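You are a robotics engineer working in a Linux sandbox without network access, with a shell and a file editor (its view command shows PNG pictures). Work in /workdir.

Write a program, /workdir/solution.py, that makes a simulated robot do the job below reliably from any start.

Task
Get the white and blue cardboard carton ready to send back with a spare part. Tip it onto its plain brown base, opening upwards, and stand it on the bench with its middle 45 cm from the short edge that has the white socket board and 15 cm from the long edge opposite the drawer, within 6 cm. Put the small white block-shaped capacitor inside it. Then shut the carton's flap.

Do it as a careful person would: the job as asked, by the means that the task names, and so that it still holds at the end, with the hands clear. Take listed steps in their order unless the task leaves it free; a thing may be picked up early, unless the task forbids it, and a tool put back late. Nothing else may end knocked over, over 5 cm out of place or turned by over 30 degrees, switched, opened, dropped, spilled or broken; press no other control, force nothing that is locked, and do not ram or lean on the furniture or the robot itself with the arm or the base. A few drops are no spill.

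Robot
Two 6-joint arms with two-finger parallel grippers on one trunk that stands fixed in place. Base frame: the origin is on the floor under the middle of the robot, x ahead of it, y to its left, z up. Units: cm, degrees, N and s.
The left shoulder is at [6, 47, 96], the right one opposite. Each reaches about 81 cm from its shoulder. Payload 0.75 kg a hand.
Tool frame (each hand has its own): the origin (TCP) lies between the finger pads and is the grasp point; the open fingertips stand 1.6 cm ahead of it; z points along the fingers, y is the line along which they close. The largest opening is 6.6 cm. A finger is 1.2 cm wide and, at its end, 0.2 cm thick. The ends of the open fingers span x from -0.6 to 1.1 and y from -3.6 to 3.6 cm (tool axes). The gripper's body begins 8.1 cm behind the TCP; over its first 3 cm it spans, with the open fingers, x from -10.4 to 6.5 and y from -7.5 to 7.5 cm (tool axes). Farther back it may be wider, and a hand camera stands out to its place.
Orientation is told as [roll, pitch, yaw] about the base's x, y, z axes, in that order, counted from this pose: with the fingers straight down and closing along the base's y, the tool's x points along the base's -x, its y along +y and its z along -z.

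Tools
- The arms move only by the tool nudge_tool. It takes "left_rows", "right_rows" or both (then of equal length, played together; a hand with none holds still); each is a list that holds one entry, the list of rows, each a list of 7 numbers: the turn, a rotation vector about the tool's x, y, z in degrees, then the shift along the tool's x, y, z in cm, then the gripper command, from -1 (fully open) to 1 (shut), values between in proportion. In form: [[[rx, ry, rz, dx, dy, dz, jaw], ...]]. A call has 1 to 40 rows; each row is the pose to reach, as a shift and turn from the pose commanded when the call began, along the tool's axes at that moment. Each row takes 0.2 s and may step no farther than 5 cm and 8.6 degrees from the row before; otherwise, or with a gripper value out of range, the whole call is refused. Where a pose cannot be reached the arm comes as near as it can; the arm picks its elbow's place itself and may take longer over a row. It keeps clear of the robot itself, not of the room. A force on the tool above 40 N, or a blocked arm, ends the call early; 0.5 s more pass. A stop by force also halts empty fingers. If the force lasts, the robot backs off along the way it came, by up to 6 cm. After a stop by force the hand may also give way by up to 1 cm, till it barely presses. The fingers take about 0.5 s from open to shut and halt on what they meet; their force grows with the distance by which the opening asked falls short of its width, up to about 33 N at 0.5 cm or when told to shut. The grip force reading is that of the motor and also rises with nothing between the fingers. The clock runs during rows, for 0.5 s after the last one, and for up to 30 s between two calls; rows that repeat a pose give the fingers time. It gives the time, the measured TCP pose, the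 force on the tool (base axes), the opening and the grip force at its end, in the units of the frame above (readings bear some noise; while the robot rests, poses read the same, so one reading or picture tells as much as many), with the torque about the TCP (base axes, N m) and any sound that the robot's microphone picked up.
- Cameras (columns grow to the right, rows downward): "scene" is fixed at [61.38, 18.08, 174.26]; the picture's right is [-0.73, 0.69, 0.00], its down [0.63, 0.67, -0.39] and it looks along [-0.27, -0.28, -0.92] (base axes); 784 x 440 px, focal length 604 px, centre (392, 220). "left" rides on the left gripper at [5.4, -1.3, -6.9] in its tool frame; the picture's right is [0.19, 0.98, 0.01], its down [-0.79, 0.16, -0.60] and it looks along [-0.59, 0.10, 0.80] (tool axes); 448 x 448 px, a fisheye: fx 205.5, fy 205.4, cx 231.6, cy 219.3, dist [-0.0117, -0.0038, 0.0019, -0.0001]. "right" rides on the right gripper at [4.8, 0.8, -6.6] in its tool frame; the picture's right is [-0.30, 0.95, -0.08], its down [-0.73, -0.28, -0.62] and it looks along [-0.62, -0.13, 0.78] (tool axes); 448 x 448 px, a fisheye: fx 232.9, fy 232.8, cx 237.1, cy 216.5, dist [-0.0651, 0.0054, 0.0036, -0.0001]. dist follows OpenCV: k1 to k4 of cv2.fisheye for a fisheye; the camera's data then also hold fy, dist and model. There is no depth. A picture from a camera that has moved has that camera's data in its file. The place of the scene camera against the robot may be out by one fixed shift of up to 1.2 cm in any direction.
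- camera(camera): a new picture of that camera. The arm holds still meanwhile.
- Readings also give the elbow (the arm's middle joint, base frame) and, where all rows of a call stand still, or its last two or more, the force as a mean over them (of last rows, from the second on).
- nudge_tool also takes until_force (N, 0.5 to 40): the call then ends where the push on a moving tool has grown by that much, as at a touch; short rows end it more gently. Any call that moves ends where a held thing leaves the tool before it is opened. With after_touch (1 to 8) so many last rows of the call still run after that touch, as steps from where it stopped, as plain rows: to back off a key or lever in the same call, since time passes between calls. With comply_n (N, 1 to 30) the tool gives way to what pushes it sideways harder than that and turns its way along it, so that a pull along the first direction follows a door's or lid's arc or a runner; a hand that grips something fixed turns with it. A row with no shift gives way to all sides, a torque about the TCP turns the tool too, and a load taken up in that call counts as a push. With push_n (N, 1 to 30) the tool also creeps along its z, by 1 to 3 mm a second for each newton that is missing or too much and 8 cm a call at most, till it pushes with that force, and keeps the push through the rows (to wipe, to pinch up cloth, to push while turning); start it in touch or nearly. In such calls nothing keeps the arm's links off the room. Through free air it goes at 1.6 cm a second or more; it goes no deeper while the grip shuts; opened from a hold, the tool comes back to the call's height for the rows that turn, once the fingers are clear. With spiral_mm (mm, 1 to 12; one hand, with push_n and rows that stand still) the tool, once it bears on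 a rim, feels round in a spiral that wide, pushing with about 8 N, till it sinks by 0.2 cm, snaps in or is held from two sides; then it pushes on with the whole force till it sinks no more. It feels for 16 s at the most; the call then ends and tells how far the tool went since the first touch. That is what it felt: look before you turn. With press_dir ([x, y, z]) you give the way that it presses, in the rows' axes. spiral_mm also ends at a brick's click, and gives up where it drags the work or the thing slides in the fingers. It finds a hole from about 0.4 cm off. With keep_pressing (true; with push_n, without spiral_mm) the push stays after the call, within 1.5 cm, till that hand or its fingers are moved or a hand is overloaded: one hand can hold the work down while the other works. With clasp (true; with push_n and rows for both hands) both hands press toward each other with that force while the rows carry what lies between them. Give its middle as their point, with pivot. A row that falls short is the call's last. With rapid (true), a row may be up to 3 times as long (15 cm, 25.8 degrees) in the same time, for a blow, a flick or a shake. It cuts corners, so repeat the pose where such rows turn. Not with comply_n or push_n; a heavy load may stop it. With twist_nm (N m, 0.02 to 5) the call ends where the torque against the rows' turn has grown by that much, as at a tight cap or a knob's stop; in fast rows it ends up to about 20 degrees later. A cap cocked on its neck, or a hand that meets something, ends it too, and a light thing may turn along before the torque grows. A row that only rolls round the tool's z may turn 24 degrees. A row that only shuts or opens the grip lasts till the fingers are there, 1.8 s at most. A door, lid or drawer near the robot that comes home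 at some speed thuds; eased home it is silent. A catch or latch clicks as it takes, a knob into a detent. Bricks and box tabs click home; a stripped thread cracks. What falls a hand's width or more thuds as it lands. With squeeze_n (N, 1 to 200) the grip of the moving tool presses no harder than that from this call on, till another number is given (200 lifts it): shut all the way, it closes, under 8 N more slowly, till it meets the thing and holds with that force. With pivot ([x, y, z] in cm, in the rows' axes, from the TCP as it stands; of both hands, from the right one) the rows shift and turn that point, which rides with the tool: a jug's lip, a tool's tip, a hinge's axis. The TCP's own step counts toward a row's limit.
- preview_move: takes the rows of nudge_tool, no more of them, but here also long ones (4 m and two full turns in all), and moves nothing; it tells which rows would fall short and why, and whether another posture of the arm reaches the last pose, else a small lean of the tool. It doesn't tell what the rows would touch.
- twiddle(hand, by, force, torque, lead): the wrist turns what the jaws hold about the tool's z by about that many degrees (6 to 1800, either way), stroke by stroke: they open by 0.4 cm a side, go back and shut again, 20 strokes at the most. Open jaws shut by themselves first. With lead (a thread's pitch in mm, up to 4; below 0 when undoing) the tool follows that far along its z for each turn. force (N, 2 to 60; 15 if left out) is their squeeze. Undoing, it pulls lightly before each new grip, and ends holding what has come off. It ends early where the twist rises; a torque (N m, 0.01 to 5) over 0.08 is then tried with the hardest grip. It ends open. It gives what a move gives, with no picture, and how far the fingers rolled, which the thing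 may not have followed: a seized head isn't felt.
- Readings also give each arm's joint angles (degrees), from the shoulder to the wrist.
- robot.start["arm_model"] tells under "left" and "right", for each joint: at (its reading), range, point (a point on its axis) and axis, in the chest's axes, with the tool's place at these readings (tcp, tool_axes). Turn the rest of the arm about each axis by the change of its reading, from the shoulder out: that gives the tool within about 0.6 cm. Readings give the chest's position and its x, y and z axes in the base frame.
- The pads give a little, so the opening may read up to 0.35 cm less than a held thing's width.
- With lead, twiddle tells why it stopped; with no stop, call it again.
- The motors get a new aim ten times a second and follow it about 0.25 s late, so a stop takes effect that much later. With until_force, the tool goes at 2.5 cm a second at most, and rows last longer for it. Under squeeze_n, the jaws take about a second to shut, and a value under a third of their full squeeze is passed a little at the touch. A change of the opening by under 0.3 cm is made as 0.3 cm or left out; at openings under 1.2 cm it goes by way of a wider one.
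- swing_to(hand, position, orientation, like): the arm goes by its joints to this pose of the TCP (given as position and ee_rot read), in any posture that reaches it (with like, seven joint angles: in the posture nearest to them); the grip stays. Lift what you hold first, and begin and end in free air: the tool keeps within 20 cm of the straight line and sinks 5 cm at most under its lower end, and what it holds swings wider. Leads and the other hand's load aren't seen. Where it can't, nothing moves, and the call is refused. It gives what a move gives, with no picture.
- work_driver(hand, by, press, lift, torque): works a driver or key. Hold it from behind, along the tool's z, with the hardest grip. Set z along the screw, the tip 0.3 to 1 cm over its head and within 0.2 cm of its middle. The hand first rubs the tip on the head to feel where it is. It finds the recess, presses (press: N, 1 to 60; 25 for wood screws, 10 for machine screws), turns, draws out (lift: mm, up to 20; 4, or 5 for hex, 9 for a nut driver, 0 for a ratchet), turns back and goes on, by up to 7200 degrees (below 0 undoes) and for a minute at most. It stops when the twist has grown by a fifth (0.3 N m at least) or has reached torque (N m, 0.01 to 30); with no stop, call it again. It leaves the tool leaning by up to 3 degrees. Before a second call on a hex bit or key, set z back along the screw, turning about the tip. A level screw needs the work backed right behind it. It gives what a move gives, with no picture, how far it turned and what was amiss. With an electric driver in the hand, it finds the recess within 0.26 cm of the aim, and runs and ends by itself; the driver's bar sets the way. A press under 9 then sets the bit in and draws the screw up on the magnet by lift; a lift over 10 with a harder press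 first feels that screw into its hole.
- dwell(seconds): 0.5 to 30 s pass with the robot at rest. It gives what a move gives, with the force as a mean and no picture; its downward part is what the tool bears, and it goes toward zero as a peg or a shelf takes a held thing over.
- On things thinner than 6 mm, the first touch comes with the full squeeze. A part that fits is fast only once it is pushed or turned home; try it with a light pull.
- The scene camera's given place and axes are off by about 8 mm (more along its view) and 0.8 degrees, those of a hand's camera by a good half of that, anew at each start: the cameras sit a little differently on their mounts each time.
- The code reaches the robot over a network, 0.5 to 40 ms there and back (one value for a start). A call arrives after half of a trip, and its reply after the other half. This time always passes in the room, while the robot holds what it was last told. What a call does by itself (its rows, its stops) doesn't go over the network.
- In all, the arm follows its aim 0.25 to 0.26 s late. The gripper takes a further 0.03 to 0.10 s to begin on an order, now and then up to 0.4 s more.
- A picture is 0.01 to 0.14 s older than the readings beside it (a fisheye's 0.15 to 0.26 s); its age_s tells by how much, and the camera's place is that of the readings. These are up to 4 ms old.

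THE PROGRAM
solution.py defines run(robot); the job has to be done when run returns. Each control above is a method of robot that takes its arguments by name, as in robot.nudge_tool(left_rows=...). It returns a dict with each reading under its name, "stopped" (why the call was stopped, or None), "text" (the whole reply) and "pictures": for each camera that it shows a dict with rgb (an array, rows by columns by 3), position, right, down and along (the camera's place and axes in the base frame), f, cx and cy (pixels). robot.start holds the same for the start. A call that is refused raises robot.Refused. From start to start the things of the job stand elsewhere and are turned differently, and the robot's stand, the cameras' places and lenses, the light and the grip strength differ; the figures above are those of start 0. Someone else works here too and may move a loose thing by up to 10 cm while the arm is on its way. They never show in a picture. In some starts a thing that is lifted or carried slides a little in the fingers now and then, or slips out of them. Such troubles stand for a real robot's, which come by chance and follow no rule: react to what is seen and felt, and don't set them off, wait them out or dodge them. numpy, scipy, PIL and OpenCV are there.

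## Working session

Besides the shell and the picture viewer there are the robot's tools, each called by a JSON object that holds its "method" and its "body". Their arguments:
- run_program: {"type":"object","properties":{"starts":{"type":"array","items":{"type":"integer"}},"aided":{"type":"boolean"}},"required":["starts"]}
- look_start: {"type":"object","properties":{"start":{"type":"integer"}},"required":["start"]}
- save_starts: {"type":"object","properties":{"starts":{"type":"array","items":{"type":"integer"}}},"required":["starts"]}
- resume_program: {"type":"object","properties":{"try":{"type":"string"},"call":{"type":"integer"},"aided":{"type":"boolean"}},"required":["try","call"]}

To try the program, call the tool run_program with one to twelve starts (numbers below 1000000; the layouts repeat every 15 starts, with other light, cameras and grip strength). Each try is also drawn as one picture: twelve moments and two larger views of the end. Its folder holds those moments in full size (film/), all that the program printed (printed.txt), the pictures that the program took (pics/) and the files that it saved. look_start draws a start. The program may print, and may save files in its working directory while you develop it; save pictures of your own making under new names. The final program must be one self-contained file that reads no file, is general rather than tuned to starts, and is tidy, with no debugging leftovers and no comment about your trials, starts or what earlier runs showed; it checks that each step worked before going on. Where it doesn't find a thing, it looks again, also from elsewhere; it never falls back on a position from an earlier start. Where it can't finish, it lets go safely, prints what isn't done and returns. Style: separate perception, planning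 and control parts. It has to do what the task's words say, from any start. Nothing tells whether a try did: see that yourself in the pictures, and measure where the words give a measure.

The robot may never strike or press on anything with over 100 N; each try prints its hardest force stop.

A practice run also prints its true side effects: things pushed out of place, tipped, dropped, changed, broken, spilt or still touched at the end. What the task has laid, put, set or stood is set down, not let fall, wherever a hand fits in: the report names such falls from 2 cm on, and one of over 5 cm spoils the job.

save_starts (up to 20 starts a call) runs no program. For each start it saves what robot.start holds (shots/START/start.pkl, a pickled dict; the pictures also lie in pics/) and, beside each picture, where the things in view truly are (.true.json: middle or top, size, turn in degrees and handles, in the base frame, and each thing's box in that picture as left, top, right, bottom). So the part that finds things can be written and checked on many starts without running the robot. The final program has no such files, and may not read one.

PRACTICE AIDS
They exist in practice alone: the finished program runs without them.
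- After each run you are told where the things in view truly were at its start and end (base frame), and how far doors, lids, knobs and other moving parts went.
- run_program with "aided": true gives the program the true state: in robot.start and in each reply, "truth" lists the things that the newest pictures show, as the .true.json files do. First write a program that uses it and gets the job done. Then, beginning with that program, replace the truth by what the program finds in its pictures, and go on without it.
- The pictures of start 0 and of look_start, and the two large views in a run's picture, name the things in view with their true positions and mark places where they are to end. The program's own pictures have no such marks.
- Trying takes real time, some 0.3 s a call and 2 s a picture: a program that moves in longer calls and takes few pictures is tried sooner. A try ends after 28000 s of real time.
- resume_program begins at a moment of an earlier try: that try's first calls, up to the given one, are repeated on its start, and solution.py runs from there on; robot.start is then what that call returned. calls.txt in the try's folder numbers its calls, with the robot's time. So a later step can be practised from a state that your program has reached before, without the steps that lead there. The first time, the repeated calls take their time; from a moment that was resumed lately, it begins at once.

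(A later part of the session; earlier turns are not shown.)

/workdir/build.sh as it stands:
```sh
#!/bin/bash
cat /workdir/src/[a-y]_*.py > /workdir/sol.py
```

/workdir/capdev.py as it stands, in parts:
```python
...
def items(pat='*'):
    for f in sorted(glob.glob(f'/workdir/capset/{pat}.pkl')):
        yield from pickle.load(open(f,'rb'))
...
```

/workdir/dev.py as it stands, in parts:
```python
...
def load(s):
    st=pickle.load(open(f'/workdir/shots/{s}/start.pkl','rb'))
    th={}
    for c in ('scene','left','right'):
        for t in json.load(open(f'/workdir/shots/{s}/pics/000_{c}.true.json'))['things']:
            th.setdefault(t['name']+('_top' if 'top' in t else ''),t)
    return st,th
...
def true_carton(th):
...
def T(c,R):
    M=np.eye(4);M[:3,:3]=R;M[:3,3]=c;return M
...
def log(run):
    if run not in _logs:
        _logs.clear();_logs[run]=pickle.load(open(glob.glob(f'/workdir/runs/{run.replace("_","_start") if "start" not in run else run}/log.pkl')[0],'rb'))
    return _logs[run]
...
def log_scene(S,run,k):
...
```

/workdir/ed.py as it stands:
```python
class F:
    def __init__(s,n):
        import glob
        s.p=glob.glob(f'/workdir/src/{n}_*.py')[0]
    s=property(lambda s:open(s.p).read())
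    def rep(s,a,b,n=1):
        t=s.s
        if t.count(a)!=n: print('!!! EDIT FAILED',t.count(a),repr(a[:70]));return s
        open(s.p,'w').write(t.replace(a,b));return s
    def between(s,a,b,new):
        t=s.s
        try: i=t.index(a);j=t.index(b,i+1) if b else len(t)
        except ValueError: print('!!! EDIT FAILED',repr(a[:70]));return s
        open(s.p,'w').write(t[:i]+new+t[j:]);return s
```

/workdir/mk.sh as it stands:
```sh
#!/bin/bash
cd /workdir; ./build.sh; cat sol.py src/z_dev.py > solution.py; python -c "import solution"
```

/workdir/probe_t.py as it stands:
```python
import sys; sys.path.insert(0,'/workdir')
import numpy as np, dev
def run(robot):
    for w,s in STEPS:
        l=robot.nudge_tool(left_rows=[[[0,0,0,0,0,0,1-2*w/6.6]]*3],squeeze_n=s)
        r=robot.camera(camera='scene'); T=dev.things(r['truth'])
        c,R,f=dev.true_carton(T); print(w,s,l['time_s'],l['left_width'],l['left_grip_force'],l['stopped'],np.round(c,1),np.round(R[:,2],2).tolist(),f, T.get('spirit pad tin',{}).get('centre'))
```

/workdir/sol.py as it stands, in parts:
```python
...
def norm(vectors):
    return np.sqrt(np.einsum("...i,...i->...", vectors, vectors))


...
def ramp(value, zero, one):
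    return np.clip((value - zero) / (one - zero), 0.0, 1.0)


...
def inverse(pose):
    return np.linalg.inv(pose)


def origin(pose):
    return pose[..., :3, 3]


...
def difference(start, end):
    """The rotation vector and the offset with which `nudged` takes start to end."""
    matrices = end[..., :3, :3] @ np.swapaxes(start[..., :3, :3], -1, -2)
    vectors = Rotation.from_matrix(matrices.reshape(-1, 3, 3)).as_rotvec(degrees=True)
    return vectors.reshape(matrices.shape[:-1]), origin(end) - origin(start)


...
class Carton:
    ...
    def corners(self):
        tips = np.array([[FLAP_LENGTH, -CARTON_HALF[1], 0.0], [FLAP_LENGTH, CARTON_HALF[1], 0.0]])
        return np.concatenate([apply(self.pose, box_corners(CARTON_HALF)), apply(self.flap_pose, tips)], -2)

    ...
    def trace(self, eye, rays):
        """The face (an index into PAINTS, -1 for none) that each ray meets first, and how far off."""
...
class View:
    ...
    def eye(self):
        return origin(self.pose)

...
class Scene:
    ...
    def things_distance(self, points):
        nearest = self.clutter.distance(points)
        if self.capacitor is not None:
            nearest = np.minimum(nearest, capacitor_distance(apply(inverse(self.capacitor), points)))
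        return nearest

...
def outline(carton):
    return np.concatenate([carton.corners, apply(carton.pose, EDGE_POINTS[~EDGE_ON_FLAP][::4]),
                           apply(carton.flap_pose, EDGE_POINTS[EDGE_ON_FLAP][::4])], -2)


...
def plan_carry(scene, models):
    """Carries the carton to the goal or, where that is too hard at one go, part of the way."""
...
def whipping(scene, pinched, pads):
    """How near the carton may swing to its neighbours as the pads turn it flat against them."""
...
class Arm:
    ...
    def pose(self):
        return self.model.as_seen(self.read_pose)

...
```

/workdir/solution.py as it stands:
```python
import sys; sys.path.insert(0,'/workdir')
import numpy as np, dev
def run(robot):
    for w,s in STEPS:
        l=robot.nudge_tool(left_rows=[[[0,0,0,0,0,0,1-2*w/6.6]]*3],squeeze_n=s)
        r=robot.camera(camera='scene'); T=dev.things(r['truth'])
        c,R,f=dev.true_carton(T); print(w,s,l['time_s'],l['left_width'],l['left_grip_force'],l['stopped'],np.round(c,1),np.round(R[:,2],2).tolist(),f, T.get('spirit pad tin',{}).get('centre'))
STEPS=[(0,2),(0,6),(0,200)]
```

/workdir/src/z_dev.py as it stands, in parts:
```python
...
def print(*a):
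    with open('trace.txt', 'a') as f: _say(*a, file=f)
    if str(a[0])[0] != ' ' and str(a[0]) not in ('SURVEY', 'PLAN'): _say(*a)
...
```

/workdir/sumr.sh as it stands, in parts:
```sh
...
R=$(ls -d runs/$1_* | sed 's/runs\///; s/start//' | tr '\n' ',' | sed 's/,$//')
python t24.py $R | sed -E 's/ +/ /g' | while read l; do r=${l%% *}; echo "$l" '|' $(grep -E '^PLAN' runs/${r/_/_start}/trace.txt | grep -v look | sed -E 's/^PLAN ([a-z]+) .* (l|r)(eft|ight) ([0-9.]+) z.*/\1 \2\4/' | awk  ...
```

{"method": "resume_program", "body": {"try": "041_start2022", "call": 27, "aided": true}}

```text
start 2022: the program ran to its end; ended at 55 s after 6 calls; force stops 0; side effects: spirit tin was pushed out of place; torch box is still touched; picture: runs/046_start2022/film.png
truly, at the start (base frame, cm): torch carton middle [47.7, 63.7, 82.4], turned 61.0 degrees; bench back strip top [77.0, 34.8, 76.4], turned 141.0 degrees; fan capacitor middle [42.6, 54.9, 77.3], turned -15.0 degrees; torch carton top [45.4, 66.0, 82.3], turned 61.0 degrees; carton flap middle [53.8, 56.9, 77.5], turned to 92.7 degrees (shut 0.0, open 150.0)
truly, at the end (base frame, cm): torch carton middle [49.1, 63.5, 83.1], turned 156.0 degrees; bench back strip top [77.0, 34.8, 76.4], turned 141.0 degrees; fan capacitor middle [42.6, 54.9, 77.3], turned -15.0 degrees; torch carton top [46.7, 65.6, 82.2], turned 156.0 degrees; carton flap middle [57.2, 57.5, 78.5], turned to 112.6 degrees (shut 0.0, open 150.0); plastic cup middle [38.2, 75.8, 80.9], turned 90.0 degrees; insulating tape middle [62.6, 68.1, 77.3], turned 141.0 degrees; spirit pad tin middle [73.1, 59.3, 77.3], turned 167.0 degrees; fan rotor middle [62.3, 84.4, 78.1], turned -174.0 degrees; tape roll middle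 [81.7, 66.7, 78.7], turned 160.0 degrees; red screwdriver middle [85.6, 88.8, 77.2], turned 42.0 degrees
truly, parts that move: carton flap turns from 0 (shut) to 150 (open) degrees: 92.7 at the start, 92.7 to 112.6 on the way, 112.6 at the end
0 2 52.5 0.29 0.9 None [48.5 63.3 82.7] [0.76, -0.63, 0.18] 99.6 [67.4, 59.7, 77.3]
0 6 53.7 0.0 31.9 None [49.1 63.5 83.1] [0.74, -0.61, 0.27] 112.6 [73.1, 59.3, 77.3]
0 200 54.9 0.0 32.1 None [49.1 63.5 83.1] [0.74, -0.61, 0.27] 112.6 [73.1, 59.3, 77.3]
```

```bash
cd /workdir && (cat probe_t.py; echo "STEPS=[(0.8,200),(0.45,200),(0.1,200),(0,200),(0,200)]") > solution.py
```

```text
(no output)
```

{"method": "resume_program", "body": {"try": "041_start2022", "call": 25, "aided": true}}

```text
start 2022: the program ran to its end; ended at 54 s after 10 calls; force stops 0; side effects: spirit tin was pushed out of place; torch box is still touched; picture: runs/047_start2022/film.png
truly, at the start (base frame, cm): torch carton middle [47.7, 63.7, 82.4], turned 61.0 degrees; bench back strip top [77.0, 34.8, 76.4], turned 141.0 degrees; fan capacitor middle [42.6, 54.9, 77.3], turned -15.0 degrees; torch carton top [45.4, 66.0, 82.3], turned 61.0 degrees; carton flap middle [53.8, 56.9, 77.5], turned to 92.7 degrees (shut 0.0, open 150.0)
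truly, at the end (base frame, cm): torch carton middle [49.0, 63.5, 83.1], turned 156.0 degrees; bench back strip top [77.0, 34.8, 76.4], turned 141.0 degrees; fan capacitor middle [42.6, 54.9, 77.3], turned -15.0 degrees; torch carton top [46.6, 65.5, 82.2], turned 156.0 degrees; carton flap middle [57.2, 57.6, 78.2], turned to 115.7 degrees (shut 0.0, open 150.0); plastic cup middle [38.2, 75.8, 80.9], turned 90.0 degrees; insulating tape middle [62.6, 68.1, 77.3], turned 141.0 degrees; fan rotor middle [62.3, 84.4, 78.1], turned -174.0 degrees; spirit pad tin middle [76.3, 58.9, 77.3], turned 144.0 degrees; tape roll middle [81.7, 66.7, 78.7], turned 160.0 degrees; red screwdriver middle [85.6, 88.8, 77.2], turned 42.0 degrees
truly, parts that move: carton flap turns from 0 (shut) to 150 (open) degrees: 92.7 at the start, 92.7 to 115.7 on the way, 115.7 at the end
0.8 200 49.4 0.82 0.0 None [47.9 63.5 82.4] [0.76, -0.64, 0.1] 93.7 [67.2, 59.7, 77.3]
0.45 200 50.6 0.42 0.5 None [48.1 63.3 82.5] [0.77, -0.63, 0.12] 97.0 [67.2, 59.7, 77.3]
0.1 200 52.0 0.0 32.0 None [49.  63.5 83.1] [0.75, -0.6, 0.26] 115.6 [76.3, 58.9, 77.3]
0 200 53.2 0.0 31.8 None [49.  63.5 83.1] [0.75, -0.6, 0.26] 115.6 [76.3, 58.9, 77.3]
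0 200 54.4 0.0 31.8 None [49.  63.5 83.1] [0.75, -0.6, 0.26] 115.7 [76.3, 58.9, 77.3]
```

```bash
cd /workdir && (cat probe_t.py; echo "STEPS=[(0.86,200),(0.52,200),(0.18,200),(0,200)]") > solution.py
```

```text
(no output)
```

{"method": "resume_program", "body": {"try": "041_start2022", "call": 25, "aided": true}}

```text
start 2022: the program ran to its end; ended at 59 s after 8 calls; force stops 0; side effects: spirit tin was pushed out of place; torch box is still touched; picture: runs/048_start2022/film.png
truly, at the start (base frame, cm): torch carton middle [47.7, 63.7, 82.4], turned 61.0 degrees; bench back strip top [77.0, 34.8, 76.4], turned 141.0 degrees; fan capacitor middle [42.6, 54.9, 77.3], turned -15.0 degrees; torch carton top [45.4, 66.0, 82.3], turned 61.0 degrees; carton flap middle [53.8, 56.9, 77.5], turned to 92.7 degrees (shut 0.0, open 150.0)
truly, at the end (base frame, cm): torch carton middle [49.2, 63.2, 83.1], turned 149.0 degrees; bench back strip top [77.0, 34.8, 76.4], turned 141.0 degrees; fan capacitor middle [42.6, 54.9, 77.3], turned -15.0 degrees; torch carton top [46.7, 65.2, 82.2], turned 149.0 degrees; carton flap middle [57.1, 57.2, 77.9], turned to 118.3 degrees (shut 0.0, open 150.0); plastic cup middle [38.2, 75.8, 80.9], turned 90.0 degrees; insulating tape middle [62.6, 68.1, 77.3], turned 141.0 degrees; fan rotor middle [62.3, 84.4, 78.1], turned -174.0 degrees; spirit pad tin middle [74.0, 59.0, 77.3], turned 160.0 degrees; tape roll middle [81.7, 66.7, 78.7], turned 160.0 degrees; red screwdriver middle [85.6, 88.8, 77.2], turned 42.0 degrees
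truly, parts that move: carton flap turns from 0 (shut) to 150 (open) degrees: 92.7 at the start, 92.7 to 118.3 on the way, 118.3 at the end
0.86 200 49.4 0.82 0.3 None [47.9 63.5 82.4] [0.76, -0.64, 0.1] 93.7 [67.2, 59.7, 77.3]
0.52 200 50.8 0.61 0.2 None [48.1 63.3 82.5] [0.78, -0.62, 0.1] 96.6 [67.2, 59.7, 77.3]
0.18 200 53.0 0.15 1.3 None [49.2 63.2 83.1] [0.75, -0.61, 0.25] 118.3 [74.0, 59.0, 77.3]
0 200 59.0 0.15 1.1 None [49.2 63.2 83.1] [0.75, -0.61, 0.25] 118.3 [74.0, 59.0, 77.3]
```

```bash
cd /workdir && cp safe_040.py solution.py; cat dev.py | head -70; cat t50.py | head -40; sed -n '/^class Clutter/,/^# ====/p' sol.py
```

```text
import pickle,json,glob,sys
import numpy as np,cv2
def load(s):
    st=pickle.load(open(f'/workdir/shots/{s}/start.pkl','rb'))
    th={}
    for c in ('scene','left','right'):
        for t in json.load(open(f'/workdir/shots/{s}/pics/000_{c}.true.json'))['things']:
            th.setdefault(t['name']+('_top' if 'top' in t else ''),t)
    return st,th
def things(l):
    return {t['name']+('_top' if 'top' in t else ''):t for t in l}
def true_carton(th):
    c=np.array(th['torch carton']['centre']); f=th['carton flap']
    ax=np.array(f['axis']); ax/=np.linalg.norm(ax)
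    p=np.array(f['pivot'])-c; p-=ax*(p@ax); p/=np.linalg.norm(p)
    # local x: hinge->front, z up, y = z cross x ; axis=-y
    y=-ax; q=np.cross(y,p)
    pl=np.array([-5.0,0,3.5]);pl/=np.linalg.norm(pl); ql=np.cross([0,1,0],pl)
    R=np.c_[p,y,q]@np.c_[pl,[0,1,0],ql].T
    return c,R,f['now']
def true_bench(th):
    b=th.get('bench back strip_top')
    if b is None: return None
    a=np.radians(b['yaw']+180); u=np.array([np.cos(a),np.sin(a),0]); v=np.array([-u[1],u[0],0])
    return np.array(b['top'])-68*u-12.3*v,np.c_[u,v,[0,0,1]]
def proj(p,X):
    d=(X-p['position'])@np.c_[p['right'],p['down'],p['along']]
    if p.get('model')=='fisheye':
        r=np.hypot(d[...,0],d[...,1]); t=np.arctan2(r,d[...,2]); k=p['dist']
        td=t*(1+k[0]*t**2+k[1]*t**4+k[2]*t**6+k[3]*t**8)
        return np.stack([p['cx']+p['f']*td*d[...,0]/r,p['cy']+p['fy']*td*d[...,1]/r],-1)
    return np.stack([p['cx']+p['f']*d[...,0]/d[...,2],p['cy']+p['f']*d[...,1]/d[...,2]],-1)
def draw_carton(S,view,carton,im,col=(0,0,255),k=1):
    pts=S.edge_points(carton);_,d=carton.trace(view.eye,S.unit(pts-view.eye))
    for q in view.project(pts[d>S.norm(pts-view.eye)-.2]): cv2.circle(im,tuple(np.round((q+.5)*k-.5).astype(int).tolist()),1 if k>1 else 0,col,-1)
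def crop_carton(S,view,carton,size=256,span=32):
    k=3;im=cv2.resize(np.clip(view.colour[...,::-1]*180,0,255).astype(np.uint8),None,fx=k,fy=k,interpolation=cv2.INTER_CUBIC)
    draw_carton(S,view,carton,im,k=k)
    w=int(span*k*view.focal[0]/S.norm(carton.centre-view.eye))
    return cv2.resize(cv2.getRectSubPix(im,(w,w),tuple(map(float,view.project(carton.corners.mean(0))*k))),(size,size),interpolation=cv2.INTER_AREA)
def T(c,R):
    M=np.eye(4);M[:3,:3]=R;M[:3,3]=c;return M
def read_pose(l,side):
    from scipy.spatial.transform import Rotation as Rot
    return T(l[side+'_position'],Rot.from_euler('xyz',l[side+'_ee_rot'],degrees=True).as_matrix()@np.diag([-1,1,-1]))
def shown(view,k=1):
    return cv2.resize(np.clip(view.colour[...,::-1]*180*(1-.5*view.blind[...,None])+view.blind[...,None]*[40,0,40],0,255).astype(np.uint8),None,fx=k,fy=k,interpolation=cv2.INTER_CUBIC)
def models(S,st):
    return {side:S.ArmModel(side,np.array([6,47 if side=='left' else -47,96.]),S.inverse(read_pose(st,side))@S.camera_pose(st['pictures'][side])) for side in('left','right')}
def scene_view(S,st,focus=None):
    v=S.View(st['pictures']['scene'],focus)
    for side,m in models(S,st).items():
        b,r=m.hand_balls(6.6);a,ra=m.arm_balls(m.posture(st))
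        v.hide_behind(np.r_[S.apply(read_pose(st,side),b),a],np.r_[r,ra],2.)
    return v
_logs={}
def log(run):
    if run not in _logs:
        _logs.clear();_logs[run]=pickle.load(open(glob.glob(f'/workdir/runs/{run.replace("_","_start") if "start" not in run else run}/log.pkl')[0],'rb'))
    return _logs[run]
def log_view(S,e):
    v=S.View(e['pic'],e['scene'] and np.r_[e['scene'][1][:2,3],e['scene'][0][2,3]],e['pose'].copy());v.blind=e['blind'].astype(np.float32);return v
def log_scene(S,run,k):
    L=log(run);e=L[k];n=L[min(k+1,len(L)-1)]['scene'];cl=S.Clutter(n[0]);c=S.Carton(*n[1:3])
    for j in range(2,k+1):
        if j==2 or ('survey' in L[j]['who'] and not L[j]['side']):
            v=log_view(S,L[j]);f=L[j].get('fit')
            if L[j]['side'] and f: v.pose=f[2]@S.inverse(L[j]['tool'])@v.pose
            cl.update(v,S.Carton(*L[min(j+1,len(L)-1)]['scene'][1:3]))
    ms=models(S,load(0)[0])
from t49 import *
import time
def do(run):
    sc,ms=get(run);dr=[plan_drop(sc,m).cost for m in ms];o=[];m0=ms[int(np.argmin(dr))]
    pk=plan_pick(sc,m0);d=sc.capacitor@pk.path[-1];l=plan_lift(replace(sc,capacitor=None),m0,d)
    txt=f"{run} pick {pk.cost:.1f} lift {apply(inverse(sc.bench),origin(np.array([d,l])))[:,:2].ravel()}"
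    for g,P in poses(sc,12)[::2]:
        s=replace(sc,capacitor=P);c=plan_pick(s,m0).cost;h=min(hindrance(s,m,s.carton.pose[None])[0] for m in reaching(ms,s.focus));c2=c;cc=0
        if h>1.5:
            t=time.time();pl=plan_carry(s,ms);t=time.time()-t;s2=replace(s,carton=replace(s.carton,pose=pl.target));c2=plan_pick(s2,m0).cost;cc=pl.cost
            txt+=f" | {c:.1f}->{c2:.1f} ({cc:.1f})"
        else: txt+=f" | {c:.1f}"
    return txt
for t in Pool(2).map(do,runs,1): print(t)
class Clutter:
    """What stands on the bench besides the carton, as distances in the bench's plane."""

    LOW, HIGH, CELL = np.array([-25.0, -25.0]), np.array([95.0, 70.0]), 0.4
    CUP_RADIUS, CUP_HEIGHT = 4.5, 9.2
    SMALL_HEIGHT, LARGE_HEIGHT = 2.2, 5.5

    def __init__(self, bench):
        self.bench = bench
        self.grid = plan_grid(bench, self.LOW, self.HIGH, self.CELL, 1.0)
        self.local = plan_grid(np.eye(4), self.LOW, self.HIGH, self.CELL)
        self.on_top = self.local[..., :2].min(2) > 0.8
        self.taken = np.zeros(self.on_top.shape, bool)
        self.unseen = self.on_top.copy()
        self.cup = None
        self.distances = {}
        self._measure()

    def update(self, view, carton):
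        pixels = view.project(self.grid)
        seen = self.on_top & ~grown(hidden(view, carton, self.grid), 2) & plainly_seen(view, self.grid)
        lightness, warmth, greenness = tints(blurred(sample(view.colour, pixels), 1.0))
        glare = blurred(sample(view.clipped, pixels), 1.5) > 0.5
        coloured = np.hypot(warmth, 1.6 * greenness) > np.where(glare | (lightness < 0.8), 0.22, 0.11)
        stained = (warmth > 0) & (warmth < 0.4) & (np.abs(greenness) < 0.045)     # or the capacitor
        taken = opened(closed(seen & coloured & ~stained, 3), 1)
        seen &= taken | ~glare
        self.taken[seen] = taken[seen]
        self.unseen &= ~seen
        self._find_cup(view, carton)
        self._measure()

    def _find_cup(self, view, carton):
        grid = self.grid + (self.CUP_HEIGHT - 1.0) * Z
        pixels = view.project(grid)
        lightness, warmth, greenness = tints(blurred(sample(view.colour, pixels), 1.0))
        pink = (warmth > 0.08) & (warmth < 0.6) & (greenness < -0.2 * warmth) & (lightness > 0.2)
        unknown = hidden(view, carton, grid)
        kernel = disc(round(self.CUP_RADIUS / self.CELL)).astype(np.float32)
        score = cv2.filter2D(np.where(unknown, 0.3, pink * np.minimum(0.6 + lightness, 1.3)).astype(np.float32),
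                             -1, kernel / kernel.sum())
        score *= (self.local[..., :2].min(2) > 2) & (norm(self.local - GOAL) < 50) & (self.local[..., 1] < 35)
        if score.max() > 0.6 and (not view.is_close or self.cup is None):
            self.cup = self.local[np.unravel_index(score.argmax(), score.shape)][:2]

    def _measure(self):
        taken = ndimage.binary_fill_holes(self.taken)
        if self.cup is not None:
            taken &= norm(self.local[..., :2] - self.cup) > self.CUP_RADIUS + 3.5
        patches, count = ndimage.label(opened(taken, 1))
        areas = np.bincount(patches.ravel(), minlength=count + 1) * self.CELL ** 2
        large = (patches > 0) & (areas[patches] > 75)
        for name, mask in (("small", patches > 0), ("large", large), ("unseen", self.unseen)):
            signed = ndimage.distance_transform_edt(~mask) - ndimage.distance_transform_edt(mask)
            self.distances[name] = self.CELL * signed if mask.any() else np.full(mask.shape, 99.0)

    def plan_distance(self, name, points):
        """Distance, seen from above, of points from the small things, the large things or unseen ground."""
        index = np.rint((apply(inverse(self.bench), points)[..., :2] - self.LOW) / self.CELL).astype(int)
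        rows, columns = self.taken.shape
        return self.distances[name][np.clip(index[..., 1], 0, rows - 1), np.clip(index[..., 0], 0, columns - 1)]

    def distance(self, points):
        """Distance of points from the things on the bench."""
        local = apply(inverse(self.bench), points)
        nearest = np.minimum(np.maximum(self.plan_distance("small", points), local[..., 2] - self.SMALL_HEIGHT),
                             np.maximum(self.plan_distance("large", points), local[..., 2] - self.LARGE_HEIGHT))
        if self.cup is not None:
            radius = self.CUP_RADIUS - ramp(local[..., 2], self.CUP_HEIGHT, 0.0)
            nearest = np.minimum(nearest, np.maximum(norm(local[..., :2] - self.cup) - radius,
                                                     local[..., 2] - self.CUP_HEIGHT))
        return nearest


# ======================================================================================
```

```bash
cd /workdir && tail -8 dev.py; cat > t52.py <<'E'
from dev import *
import sol as S
from sol import *
np.set_printoptions(precision=1,suppress=True,linewidth=200)
sc,ms=log_scene(S,'042_2022',4)
ms=list(ms.values()) if isinstance(ms,dict) else ms
for flap in (88.8,92):
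  sc.carton=replace(sc.carton,flap=flap)
  p=plan_carry(sc,ms);g=p.path[-1];pin=sc.carton.pose@g@inverse(p.hold)
  print(p.cost,origin(g),'turn in carton frame',difference(np.eye(4),g@inverse(p.hold)),'whip',whipping(sc,pin[None],origin(sc.carton.pose@g)[None]))
  print('before',sc.things_distance(outline(sc.carton)).min(),sc.things_distance(sc.carton.corners[8:]),sc.carton.corners[8:].ravel());k=Carton(pin,flap);print('after',sc.things_distance(k.corners[8:]),k.corners[8:].ravel())
c,R,f=true_carton(log('042_2022')[4]['th']);t0=Carton(T(c,R),f)
t1=Carton(T([49.1,63.5,83.1],Rotation.from_matrix([[-0.25,-0.62,0.74],[0.11,-0.78,-0.61],[0.96,-0.07,0.27]]).as_matrix()),112.7)
print('true',difference(np.eye(4),inverse(t0.pose)@t1.pose),t0.corners[8:].ravel(),t1.corners[8:].ravel())
E
python t52.py
```

```text
            if L[j]['side'] and f: v.pose=f[2]@S.inverse(L[j]['tool'])@v.pose
            cl.update(v,S.Carton(*L[min(j+1,len(L)-1)]['scene'][1:3]))
    ms=models(S,load(0)[0])
    for x in L[:k+1]:
        if x['side']:
            m=ms[x['side']];m.camera_mount=S.inverse(x['tool'])@x['pose']
            if x.get('fit'): m.misreading=S.difference(x['read'],x['fit'][2])
    return S.Scene(n[0],cl,c,n[3]),list(ms.values())
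1.845770162542336 [5.1 4.4 1.6] turn in carton frame (array([ 1.3, 12. , 12. ]), array([ 1. , -0.9,  0.8])) whip [0.1]
before 0.301728010740112 [2.3 8.7] [63.7 59.2 77.4 52.4 48.  79.1]
after [ 4.6 11.3] [65.9 60.3 82.9 55.2 48.4 81.3]
1.5457341780661529 [4.9 2.3 1.6] turn in carton frame (array([0., 0., 0.]), array([-0.,  0., -0.])) whip [0.6]
before 0.301728010740112 [2.3 8.7] [63.6 59.2 76.9 52.4 47.9 78.5]
after [2.3 8.7] [63.6 59.2 76.9 52.4 47.9 78.5]
true (array([ 5. , 13.9, 11.3]), array([ 0.8, -0.8,  1.2])) [62.6 59.3 76.5 51.3 48.  78.2] [65.8 60.9 78.6 55.8 48.4 77.4]
```

```bash
cd /workdir && python - <<'E'
from ed import F
F('e').rep('''    """How near the carton may swing to its neighbours as the pads turn it flat against them."""
    def closeness(poses):
        return ramp(scene.things_distance(outline(replace(scene.carton, pose=poses))), 2.0, -2.0) ** 2
''','''    """How near the carton may swing to its neighbours as the pads turn it flat against them.
    The flap lags behind such a jerk, so no part is counted on to rise over them."""
    def closeness(poses):
        points = outline(replace(scene.carton, pose=poses))
        points[..., 2] = np.minimum(points[..., 2], outline(scene.carton)[:, 2])
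        return ramp(scene.things_distance(points), 2.0, -2.0) ** 2
''')
E
./build.sh; grep -n "lags behind" sol.py; cat > t53.py <<'E'
from dev import *
import sol as S, safe_040 as O, re
from multiprocessing import Pool
np.set_printoptions(precision=0,suppress=True,linewidth=200)
jobs=[]
for f in sorted(glob.glob('runs/0[34]*/trace.txt')):
    if not glob.glob(f.replace('trace.txt','log.pkl')): continue
    L=[l for l in open(f) if l.startswith(('SURVEY','PLAN'))]
    for a,b in zip(L,L[1:]):
        if a.startswith('SURVEY') and b.startswith('PLAN carry') and float(re.search(r'tilt ([\d.]+)',a)[1])>45: jobs.append((f.split('/')[1],int(a.split()[1])))
def do(j):
    o=[]
    for M in (O,S):
        sc,ms=log_scene(M,*j);p=M.plan_carry(sc,ms);g=p.path[-1];pin=sc.carton.pose@g@S.inverse(p.hold)
        o.append((round(p.cost,1),round(S.whipping(S.replace(sc,carton=S.Carton(sc.carton.pose,sc.carton.flap)),pin[None],S.origin(sc.carton.pose@g)[None])[0],1),S.difference(np.eye(4),g@S.inverse(p.hold))[0]))
    return j,o
R=Pool(2).map(do,jobs,1);print(len(R))
for j,o in R:
    if o[0][1]>0.6 or o[1][0]>o[0][0]+0.4: print(j,*o[0],'->',*o[1])
print(np.percentile([o[1][0] for j,o in R],[50,90,100]).tolist(), np.mean([S.norm(o[1][2])>1 for j,o in R]))
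E
timeout 570 python t53.py
```

```text
1468:    The flap lags behind such a jerk, so no part is counted on to rise over them."""
68
('030_start222', 9) 1.2 3.2 [ -0.  -0. -12.] -> 1.7 0.6 [0. 0. 0.]
('030_start231', 3) 1.2 8.7 [ 1. 12. 12.] -> 2.3 0.5 [-12.   1.  12.]
('030_start231', 11) 1.8 5.4 [ -1.  12. -12.] -> 2.4 1.6 [0. 0. 0.]
('030_start234', 3) 1.9 2.1 [-0. 12. -0.] -> 2.4 0.0 [  0.  -0. -12.]
('031_start243', 4) 2.1 6.1 [ -1.  12. -12.] -> 2.6 0.0 [0. 0. 0.]
('032_start246', 3) 5.3 1.7 [0. 0. 0.] -> 5.3 1.7 [0. 0. 0.]
('032_start249', 15) 3.0 8.6 [-12.   1.  12.] -> 3.4 0.0 [  0.  -0. -12.]
('032_start252', 3) 1.3 5.4 [ -0.  -0. -12.] -> 2.2 0.0 [-12.   1.  12.]
('032_start253', 3) 2.3 3.7 [ -1.  12. -12.] -> 3.7 0.2 [ -0.  -0. -12.]
('033_start246', 3) 5.3 1.7 [0. 0. 0.] -> 5.3 1.7 [0. 0. 0.]
('033_start252', 3) 1.3 5.4 [ -0.  -0. -12.] -> 2.2 0.0 [-12.   1.  12.]
('033_start252', 22) 3.1 11.3 [ -1.  12. -12.] -> 5.6 0.0 [  0. -12.  -0.]
('033_start252', 24) 3.9 1.4 [-12.   0.  -0.] -> 4.3 1.4 [-12.   0.  -0.]
('033_start252', 26) 3.7 1.4 [-12.   0.  -0.] -> 4.4 1.4 [-12.   0.  -0.]
('034_start273', 3) 1.5 3.5 [  0.  -0. -12.] -> 1.6 0.5 [-0.  0. -0.]
('034_start276', 3) 2.5 5.8 [  0.   0. -12.] -> 3.5 1.1 [-12.   0.  -0.]
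('034_start279', 3) 2.3 3.4 [-0. 12. -0.] -> 3.4 0.0 [ -1.  12. -12.]
('035_start283', 3) 1.8 5.9 [ -1.  12. -12.] -> 4.1 2.6 [-0. 12. -0.]
('035_start303', 3) 1.4 0.9 [ 0. -0. 12.] -> 1.5 0.7 [-12.   0.  -0.]
('035_start306', 3) 6.5 1.7 [0. 0. 0.] -> 6.5 1.7 [0. 0. 0.]
('038_start312', 3) 1.6 3.1 [ 1. 12. 12.] -> 2.4 0.5 [0. 0. 0.]
('038_start313', 3) 2.4 4.0 [ -1.  12. -12.] -> 3.4 0.2 [ -0.  -0. -12.]
('039_start1008', 9) 1.1 2.4 [-0. 12.  0.] -> 2.8 0.9 [0. 0. 0.]
('039_start320', 4) 2.2 2.2 [-12.   1.  12.] -> 3.0 0.2 [-12.   0.  -0.]
('039_start321', 4) 1.0 5.6 [ -0.  -0. -12.] -> 3.0 1.6 [-12.   0.  -0.]
('039_start324', 3) 2.8 3.4 [-0. 12. -0.] -> 3.6 0.0 [ -1.  12. -12.]
('042_start2022', 4) 1.8 3.8 [ 1. 12. 12.] -> 1.9 0.0 [-12.   1.  12.]
('042_start2022', 10) 1.6 18.5 [ 1. 12. 12.] -> 3.1 1.9 [0. 0. 0.]
[2.2, 4.16, 11.3] 0.7058823529411765
```

```bash
cd /workdir && ./mk.sh; cat > moved.py <<'E'
from dev import *
import collections
for pat in sys.argv[1:]:
  n=0
  for f in sorted(glob.glob(f'runs/{pat}*/log.pkl')):
    L=pickle.load(open(f,'rb'));first={};o={};n+=1
    for k,e in enumerate(L):
        for name,t in e['th'].items():
            if 'carton' in name or 'capacitor' in name or 'centre' not in t: continue
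            a=first.setdefault(name,t);d=np.linalg.norm(np.subtract(t['centre'],a['centre']));y=abs((t.get('yaw',0)-a.get('yaw',0)+180)%360-180)
            if d>0.4 or y>6: o[name]=(o.get(name,(k,))[0],round(float(d),1),y)
    if o: print(f.split('/')[1],o)
  print(pat,n,'runs')
E
python moved.py 03[0-9]
```

```text
030_start222 {'glass fuse': (32, 6.4, 52.0)}
030_start226 {'glass fuse': (8, 14.0, 26.0)}
030_start231 {'glass fuse': (34, 10.9, 73.0)}
030_start233 {'glass fuse': (20, 11.7, 58.0)}
030_start234 {'glass fuse': (16, 11.0, 72.0)}
030_start236 {'glass fuse': (19, 8.9, 13.0)}
030_start250 {'glass fuse': (35, 5.1, 53.0)}
031_start240 {'glass fuse': (36, 8.3, 31.0)}
031_start242 {'glass fuse': (36, 5.9, 36.0)}
031_start243 {'glass fuse': (9, 14.4, 33.0)}
031_start244 {'glass fuse': (33, 6.6, 20.0)}
031_start245 {'glass fuse': (22, 10.0, 51.0)}
032_start246 {'insulating tape': (14, 2.7, 10.0), 'glass fuse': (14, 11.0, 73.0)}
032_start247 {'glass fuse': (35, 9.7, 28.0)}
032_start248 {'glass fuse': (52, 11.7, 58.0)}
032_start251 {'glass fuse': (14, 8.9, 13.0)}
032_start252 {'glass fuse': (10, 6.4, 52.0)}
032_start253 {'glass fuse': (31, 8.9, 33.0)}
032_start254 {'glass fuse': (19, 5.9, 72.0)}
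033_start246 {'glass fuse': (16, 11.0, 73.0)}
033_start251 {'glass fuse': (16, 8.9, 13.0)}
033_start252 {'glass fuse': (10, 6.4, 52.0)}
033_start258 {'glass fuse': (14, 14.4, 33.0)}
033_start260 {'glass fuse': (16, 10.0, 51.0)}
033_start266 {'glass fuse': (12, 8.9, 13.0)}
033_start267 {'glass fuse': (34, 6.4, 52.0)}
034_start270 {'glass fuse': (37, 8.3, 31.0)}
034_start271 {'glass fuse': (29, 14.0, 26.0)}
034_start273 {'glass fuse': (6, 14.4, 33.0)}
034_start275 {'glass fuse': (8, 10.1, 51.0), 'insulating tape': (14, 1.8, 5.0)}
034_start276 {'glass fuse': (5, 11.0, 73.0)}
034_start277 {'glass fuse': (28, 9.6, 28.0)}
034_start281 {'glass fuse': (10, 8.9, 13.0)}
035_start283 {'glass fuse': (27, 8.9, 33.0)}
035_start284 {'glass fuse': (44, 5.9, 72.0)}
035_start300 {'glass fuse': (26, 8.3, 31.0)}
035_start301 {'glass fuse': (5, 14.0, 26.0)}
035_start303 {'glass fuse': (9, 14.4, 33.0)}
035_start304 {'glass fuse': (41, 6.6, 20.0)}
035_start306 {'glass fuse': (19, 11.0, 73.0)}
035_start307 {'glass fuse': (26, 9.7, 28.0)}
035_start308 {'glass fuse': (20, 11.7, 58.0)}
037_start1000 {'glass fuse': (32, 5.1, 53.0)}
037_start1006 {'glass fuse': (19, 13.9, 26.0)}
037_start1008 {'glass fuse': (8, 14.4, 33.0)}
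038_start1000 {'glass fuse': (42, 5.1, 53.0)}
038_start1006 {'glass fuse': (10, 13.9, 26.0), 'spirit pad tin': (66, 3.4, 8.0)}
038_start310 {'glass fuse': (44, 5.1, 53.0)}
038_start311 {'glass fuse': (19, 8.9, 13.0)}
038_start312 {'glass fuse': (10, 6.4, 52.0)}
038_start313 {'glass fuse': (5, 8.9, 33.0)}
038_start314 {'glass fuse': (33, 5.9, 72.0), 'plastic cup': (40, 0.6, 2.0)}
039_start1008 {'glass fuse': (6, 14.4, 33.0)}
039_start316 {'glass fuse': (6, 14.0, 26.0)}
039_start317 {'glass fuse': (64, 5.9, 36.0)}
039_start318 {'glass fuse': (20, 14.4, 33.0)}
039_start319 {'glass fuse': (44, 6.6, 20.0)}
039_start320 {'glass fuse': (9, 10.0, 51.0)}
039_start321 {'glass fuse': (20, 11.0, 73.0)}
039_start322 {'glass fuse': (27, 9.7, 28.0)}
039_start323 {'glass fuse': (45, 11.7, 58.0)}
039_start324 {'glass fuse': (28, 11.0, 72.0)}
03[0-9] 75 runs
```

{"method": "run_program", "body": {"starts": [222,231,243,252,253,276,279,283,313,321,324,2022], "aided": true}}

```text
start 222: the program ran to its end; ended at 298 s after 156 calls; force stops 0; side effects: none; picture: runs/049_start222/film.png
truly, at the start (base frame, cm): torch carton middle [51.0, -2.8, 81.4], turned 3.0 degrees; bench back strip top [50.4, -43.1, 75.5], turned 96.0 degrees; fan capacitor middle [40.3, -4.6, 76.3], turned -61.0 degrees; torch carton top [51.1, 0.5, 81.3], turned 3.0 degrees; carton flap middle [50.2, -11.7, 76.7], turned to 88.1 degrees (shut 0.0, open 150.0); plastic cup middle [51.9, 13.3, 80.0], turned 45.0 degrees
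truly, at the end (base frame, cm): torch carton middle [46.6, -20.8, 78.9], turned 97.0 degrees; bench back strip top [50.4, -43.1, 75.5], turned 96.0 degrees; fan capacitor middle [45.2, -23.2, 76.5], turned 99.0 degrees; torch carton top [46.6, -20.8, 75.6], turned 97.0 degrees; carton flap middle [46.6, -20.4, 82.3], turned to -0.0 degrees (shut 0.0, open 150.0)
truly, parts that move: carton flap turns from 0 (shut) to 150 (open) degrees: 88.1 at the start, -0 to 113.6 on the way, -0 at the end; iron mains switch turns from -12 (shut) to 12 (open) degrees: -12 at the start, -12 to -12 on the way, -12 at the end
Setback: the capacitor is not where it was seen.
The carton stands packed and shut at its place.
real 373

start 231: the program ran to its end; ended at 253 s after 147 calls; force stops 0; side effects: none; picture: runs/049_start231/film.png
truly, at the start (base frame, cm): torch carton middle [45.9, -6.9, 82.5], turned 71.0 degrees; bench back strip top [46.3, -49.2, 76.6], turned 96.0 degrees; fan capacitor middle [36.6, -11.4, 77.5], turned 132.0 degrees; torch carton top [45.5, -3.7, 82.1], turned 71.0 degrees; carton flap middle [46.7, -16.3, 79.4], turned to 83.5 degrees (shut 0.0, open 150.0); plastic cup middle [45.5, 8.4, 81.1], turned 127.0 degrees
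truly, at the end (base frame, cm): torch carton middle [46.0, -26.8, 80.0], turned 97.0 degrees; bench back strip top [46.3, -49.2, 76.6], turned 96.0 degrees; fan capacitor middle [46.0, -28.0, 77.7], turned -84.0 degrees; torch carton top [46.0, -26.8, 76.8], turned 97.0 degrees; carton flap middle [46.0, -26.3, 83.5], turned to -0.0 degrees (shut 0.0, open 150.0)
truly, parts that move: carton flap turns from 0 (shut) to 150 (open) degrees: 83.5 at the start, -0 to 119.5 on the way, -0 at the end; iron mains switch turns from -12 (shut) to 12 (open) degrees: -12 at the start, -12 to -12 on the way, -12 at the end
The carton stands packed and shut at its place.
real 305

start 243: the program ran to its end; ended at 283 s after 157 calls; force stops 0; side effects: none; picture: runs/049_start243/film.png
truly, at the start (base frame, cm): torch carton middle [40.1, 8.5, 82.4], turned 73.0 degrees; bench back strip top [37.1, -31.9, 76.9], turned 91.0 degrees; fan capacitor middle [28.9, 4.2, 77.8], turned -28.0 degrees; torch carton top [41.1, 11.6, 81.9], turned 73.0 degrees; carton flap middle [37.4, -0.5, 79.8], turned to 80.5 degrees (shut 0.0, open 150.0); plastic cup middle [43.9, 22.0, 81.4], turned 34.0 degrees
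truly, at the end (base frame, cm): torch carton middle [37.6, -11.0, 80.4], turned -178.0 degrees; bench back strip top [37.1, -31.9, 76.9], turned 91.0 degrees; fan capacitor middle [38.9, -10.8, 78.0], turned 0.0 degrees; torch carton top [37.6, -11.0, 77.1], turned -178.0 degrees; carton flap middle [37.2, -11.0, 83.8], turned to -0.0 degrees (shut 0.0, open 150.0)
truly, parts that move: carton flap turns from 0 (shut) to 150 (open) degrees: 80.5 at the start, -0 to 111.8 on the way, -0 at the end; iron mains switch turns from -12 (shut) to 12 (open) degrees: -12 at the start, -12 to -12 on the way, -12 at the end
Setback: the carton is not where it was seen.
The carton stands packed and shut at its place.
real 344

start 252: the program ran to its end; ended at 291 s after 164 calls; force stops 0; side effects: none; picture: runs/049_start252/film.png
truly, at the start (base frame, cm): torch carton middle [51.0, -2.8, 82.4], turned 3.0 degrees; bench back strip top [50.4, -43.1, 76.5], turned 96.0 degrees; fan capacitor middle [40.3, -4.6, 77.4], turned -61.0 degrees; carton flap middle [50.2, -11.7, 77.8], turned to 88.1 degrees (shut 0.0, open 150.0); plastic cup middle [51.9, 13.3, 81.0], turned 45.0 degrees
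truly, at the end (base frame, cm): torch carton middle [46.6, -20.6, 79.9], turned 96.0 degrees; bench back strip top [50.4, -43.1, 76.5], turned 96.0 degrees; fan capacitor middle [47.2, -21.8, 77.6], turned -85.0 degrees; torch carton top [46.6, -20.6, 76.7], turned 96.0 degrees; carton flap middle [46.6, -20.2, 83.4], turned to -0.0 degrees (shut 0.0, open 150.0)
truly, parts that move: carton flap turns from 0 (shut) to 150 (open) degrees: 88.1 at the start, -0 to 113.1 on the way, -0 at the end; iron mains switch turns from -12 (shut) to 12 (open) degrees: -12 at the start, -12 to -12 on the way, -12 at the end
Setback: the carton is not where it was seen.
The carton stands packed and shut at its place.
real 352

start 253: the program ran to its end; ended at 267 s after 162 calls; force stops 0; side effects: none; picture: runs/049_start253/film.png
truly, at the start (base frame, cm): torch carton middle [38.0, -38.6, 80.1], turned 86.0 degrees; bench back strip top [39.3, -79.0, 75.1], turned 96.0 degrees; fan capacitor middle [25.6, -46.0, 76.0], turned -101.0 degrees; torch carton top [38.2, -35.4, 80.1], turned 86.0 degrees; carton flap middle [37.4, -47.4, 76.6], turned to 75.6 degrees (shut 0.0, open 150.0); plastic cup middle [38.7, -24.7, 79.6], turned 61.0 degrees; insulating tape middle [49.5, -42.4, 76.0], turned 89.0 degrees; spirit pad tin middle [48.3, -52.0, 76.0], turned 59.0 degrees
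truly, at the end (base frame, cm): torch carton middle [39.6, -59.8, 78.5], turned 50.0 degrees; bench back strip top [39.3, -79.0, 75.1], turned 96.0 degrees; carton flap middle [39.9, -59.5, 82.0], turned to -0.0 degrees (shut 0.0, open 150.0)
truly, parts that move: carton flap turns from 0 (shut) to 150 (open) degrees: 75.6 at the start, -0 to 113.3 on the way, -0 at the end; iron mains switch turns from -12 (shut) to 12 (open) degrees: -12 at the start, -12 to -12 on the way, -12 at the end; top left small parts cabinet drawer slides from 0 (shut) to 125 (open) mm: 0 at the start, 0 to 0 on the way, 0 at the end
Setback: the capacitor is not in the hand.
The carton stands packed and shut at its place.
real 312

start 276: the program ran to its end; ended at 233 s after 141 calls; force stops 0; side effects: none; picture: runs/049_start276/film.png
truly, at the start (base frame, cm): torch carton middle [49.6, 62.0, 82.2], turned 58.0 degrees; bench back strip top [77.9, 34.6, 76.2], turned 141.0 degrees; fan capacitor middle [44.3, 54.6, 77.1], turned 178.0 degrees; carton flap middle [56.5, 56.4, 78.4], turned to 78.4 degrees (shut 0.0, open 150.0)
truly, at the end (base frame, cm): torch carton middle [59.9, 50.7, 79.7], turned 79.0 degrees; bench back strip top [77.9, 34.6, 76.2], turned 141.0 degrees; torch carton top [59.9, 50.7, 76.4], turned 79.0 degrees; carton flap middle [60.0, 51.1, 83.1], turned to -0.0 degrees (shut 0.0, open 150.0)
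truly, parts that move: carton flap turns from 0 (shut) to 150 (open) degrees: 78.4 at the start, -0 to 117 on the way, -0 at the end; iron mains switch turns from -12 (shut) to 12 (open) degrees: -12 at the start, -12 to -12 on the way, -12 at the end
The carton stands packed and shut at its place.
real 284

start 279: the program ran to its end; ended at 309 s after 174 calls; force stops 0; side effects: none; picture: runs/049_start279/film.png
truly, at the start (base frame, cm): torch carton middle [56.2, -3.1, 81.8], turned 133.0 degrees; bench back strip top [82.5, -31.4, 76.8], turned 136.0 degrees; fan capacitor middle [42.0, -5.6, 77.7], turned -169.0 degrees; torch carton top [53.9, -0.7, 81.8], turned 133.0 degrees; carton flap middle [62.3, -9.6, 77.8], turned to 81.0 degrees (shut 0.0, open 150.0); plastic cup middle [46.8, 10.2, 81.3], turned 118.0 degrees
truly, at the end (base frame, cm): torch carton middle [65.8, -16.7, 80.2], turned 137.0 degrees; bench back strip top [82.5, -31.4, 76.8], turned 136.0 degrees; fan capacitor middle [68.9, -17.5, 79.5], turned 148.0 degrees; carton flap middle [65.5, -16.4, 83.7], turned to -0.0 degrees (shut 0.0, open 150.0)
truly, parts that move: carton flap turns from 0 (shut) to 150 (open) degrees: 81 at the start, -0 to 110.8 on the way, -0 at the end; iron mains switch turns from -12 (shut) to 12 (open) degrees: -12 at the start, -12 to -12 on the way, -12 at the end
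Setback: stopped in row 11 (right hand): the held thing left the tool; the commanded pose is now the measured one.
The carton stands packed and shut at its place.
real 341

start 283: the program ran to its end; ended at 230 s after 142 calls; force stops 0; side effects: none; picture: runs/049_start283/film.png
truly, at the start (base frame, cm): torch carton middle [37.2, -39.3, 80.1], turned 88.0 degrees; bench back strip top [39.3, -78.9, 75.0], turned 96.0 degrees; fan capacitor middle [25.6, -45.9, 75.9], turned -100.0 degrees; torch carton top [37.3, -36.1, 80.1], turned 88.0 degrees; carton flap middle [36.9, -48.3, 75.5], turned to 86.4 degrees (shut 0.0, open 150.0); plastic cup middle [38.7, -24.7, 79.6], turned 61.0 degrees
truly, at the end (base frame, cm): torch carton middle [38.3, -59.4, 78.5], turned 36.0 degrees; bench back strip top [39.3, -78.9, 75.0], turned 96.0 degrees; carton flap middle [38.6, -59.1, 81.9], turned to -0.0 degrees (shut 0.0, open 150.0)
truly, parts that move: carton flap turns from 0 (shut) to 150 (open) degrees: 86.4 at the start, -0 to 107.1 on the way, -0 at the end; iron mains switch turns from -12 (shut) to 12 (open) degrees: -12 at the start, -12 to -12 on the way, -12 at the end; top left small parts cabinet drawer slides from 0 (shut) to 125 (open) mm: 0 at the start, 0 to 0 on the way, 0 at the end
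Setback: stopped in row 6 (right hand): the held thing left the tool; the commanded pose is now the measured one.
The carton stands packed and shut at its place.
real 281

start 313: the program ran to its end; ended at 217 s after 137 calls; force stops 0; side effects: none; picture: runs/049_start313/film.png
truly, at the start (base frame, cm): torch carton middle [38.0, -38.6, 80.1], turned 86.0 degrees; bench back strip top [39.3, -79.0, 75.1], turned 96.0 degrees; fan capacitor middle [25.6, -46.0, 76.0], turned -101.0 degrees; torch carton top [38.2, -35.4, 80.1], turned 86.0 degrees; carton flap middle [37.4, -47.4, 76.6], turned to 75.6 degrees (shut 0.0, open 150.0); plastic cup middle [38.7, -24.7, 79.6], turned 61.0 degrees
truly, at the end (base frame, cm): torch carton middle [38.5, -58.4, 78.5], turned 35.0 degrees; bench back strip top [39.3, -79.0, 75.1], turned 96.0 degrees; carton flap middle [38.9, -58.1, 82.0], turned to -0.0 degrees (shut 0.0, open 150.0)
truly, parts that move: carton flap turns from 0 (shut) to 150 (open) degrees: 75.6 at the start, -0 to 107.8 on the way, -0 at the end; iron mains switch turns from -12 (shut) to 12 (open) degrees: -12 at the start, -12 to -12 on the way, -12 at the end; top left small parts cabinet drawer slides from 0 (shut) to 125 (open) mm: 0 at the start, 0 to 0 on the way, 0 at the end
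The carton stands packed and shut at its place.
real 272

start 321: the program ran to its end; ended at 259 s after 151 calls; force stops 0; side effects: none; picture: runs/049_start321/film.png
truly, at the start (base frame, cm): torch carton middle [45.6, -8.2, 82.7], turned 10.0 degrees; bench back strip top [46.3, -49.1, 76.8], turned 96.0 degrees; fan capacitor middle [36.6, -11.5, 77.7], turned 134.0 degrees; carton flap middle [46.0, -17.2, 77.8], turned to 90.4 degrees (shut 0.0, open 150.0); plastic cup middle [45.5, 8.5, 81.3], turned 127.0 degrees
truly, at the end (base frame, cm): torch carton middle [44.8, -27.2, 80.2], turned 96.0 degrees; bench back strip top [46.3, -49.1, 76.8], turned 96.0 degrees; torch carton top [44.8, -27.2, 76.9], turned 96.0 degrees; carton flap middle [44.8, -26.7, 83.7], turned to -0.0 degrees (shut 0.0, open 150.0)
truly, parts that move: carton flap turns from 0 (shut) to 150 (open) degrees: 90.4 at the start, -0 to 113 on the way, -0 at the end
The carton stands packed and shut at its place.
real 313

start 324: the program ran to its end; ended at 274 s after 150 calls; force stops 0; side effects: none; picture: runs/049_start324/film.png
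truly, at the start (base frame, cm): torch carton middle [56.2, -3.1, 80.1], turned 133.0 degrees; bench back strip top [82.5, -31.4, 75.1], turned 136.0 degrees; fan capacitor middle [42.0, -5.6, 76.0], turned -169.0 degrees; torch carton top [53.9, -0.7, 80.1], turned 133.0 degrees; carton flap middle [62.3, -9.6, 76.1], turned to 81.0 degrees (shut 0.0, open 150.0); plastic cup middle [46.8, 10.2, 79.6], turned 118.0 degrees
truly, at the end (base frame, cm): torch carton middle [65.7, -16.7, 78.5], turned 138.0 degrees; bench back strip top [82.5, -31.4, 75.1], turned 136.0 degrees; fan capacitor middle [66.2, -17.6, 76.1], turned -44.0 degrees; torch carton top [65.7, -16.7, 75.2], turned 138.0 degrees; carton flap middle [65.3, -16.4, 82.0], turned to -0.0 degrees (shut 0.0, open 150.0)
truly, parts that move: carton flap turns from 0 (shut) to 150 (open) degrees: 81 at the start, -0 to 110.2 on the way, -0 at the end; iron mains switch turns from -12 (shut) to 12 (open) degrees: -12 at the start, -12 to -12 on the way, -12 at the end
The carton stands packed and shut at its place.
real 317

start 2022: the program ran to its end; ended at 255 s after 154 calls; force stops 0; side effects: none; picture: runs/049_start2022/film.png
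truly, at the start (base frame, cm): torch carton middle [47.7, 63.7, 82.4], turned 61.0 degrees; bench back strip top [77.0, 34.8, 76.4], turned 141.0 degrees; fan capacitor middle [42.6, 54.9, 77.3], turned -15.0 degrees; torch carton top [45.4, 66.0, 82.3], turned 61.0 degrees; carton flap middle [53.8, 56.9, 77.5], turned to 92.7 degrees (shut 0.0, open 150.0)
truly, at the end (base frame, cm): torch carton middle [60.6, 48.9, 79.8], turned 81.0 degrees; bench back strip top [77.0, 34.8, 76.4], turned 141.0 degrees; torch carton top [60.6, 48.9, 76.5], turned 81.0 degrees; carton flap middle [60.7, 49.3, 83.3], turned to -0.0 degrees (shut 0.0, open 150.0)
truly, parts that move: carton flap turns from 0 (shut) to 150 (open) degrees: 92.7 at the start, -0 to 113.4 on the way, -0 at the end; iron mains switch turns from -12 (shut) to 12 (open) degrees: -12 at the start, -12 to -12 on the way, -12 at the end
The carton stands packed and shut at its place.
real 300
```

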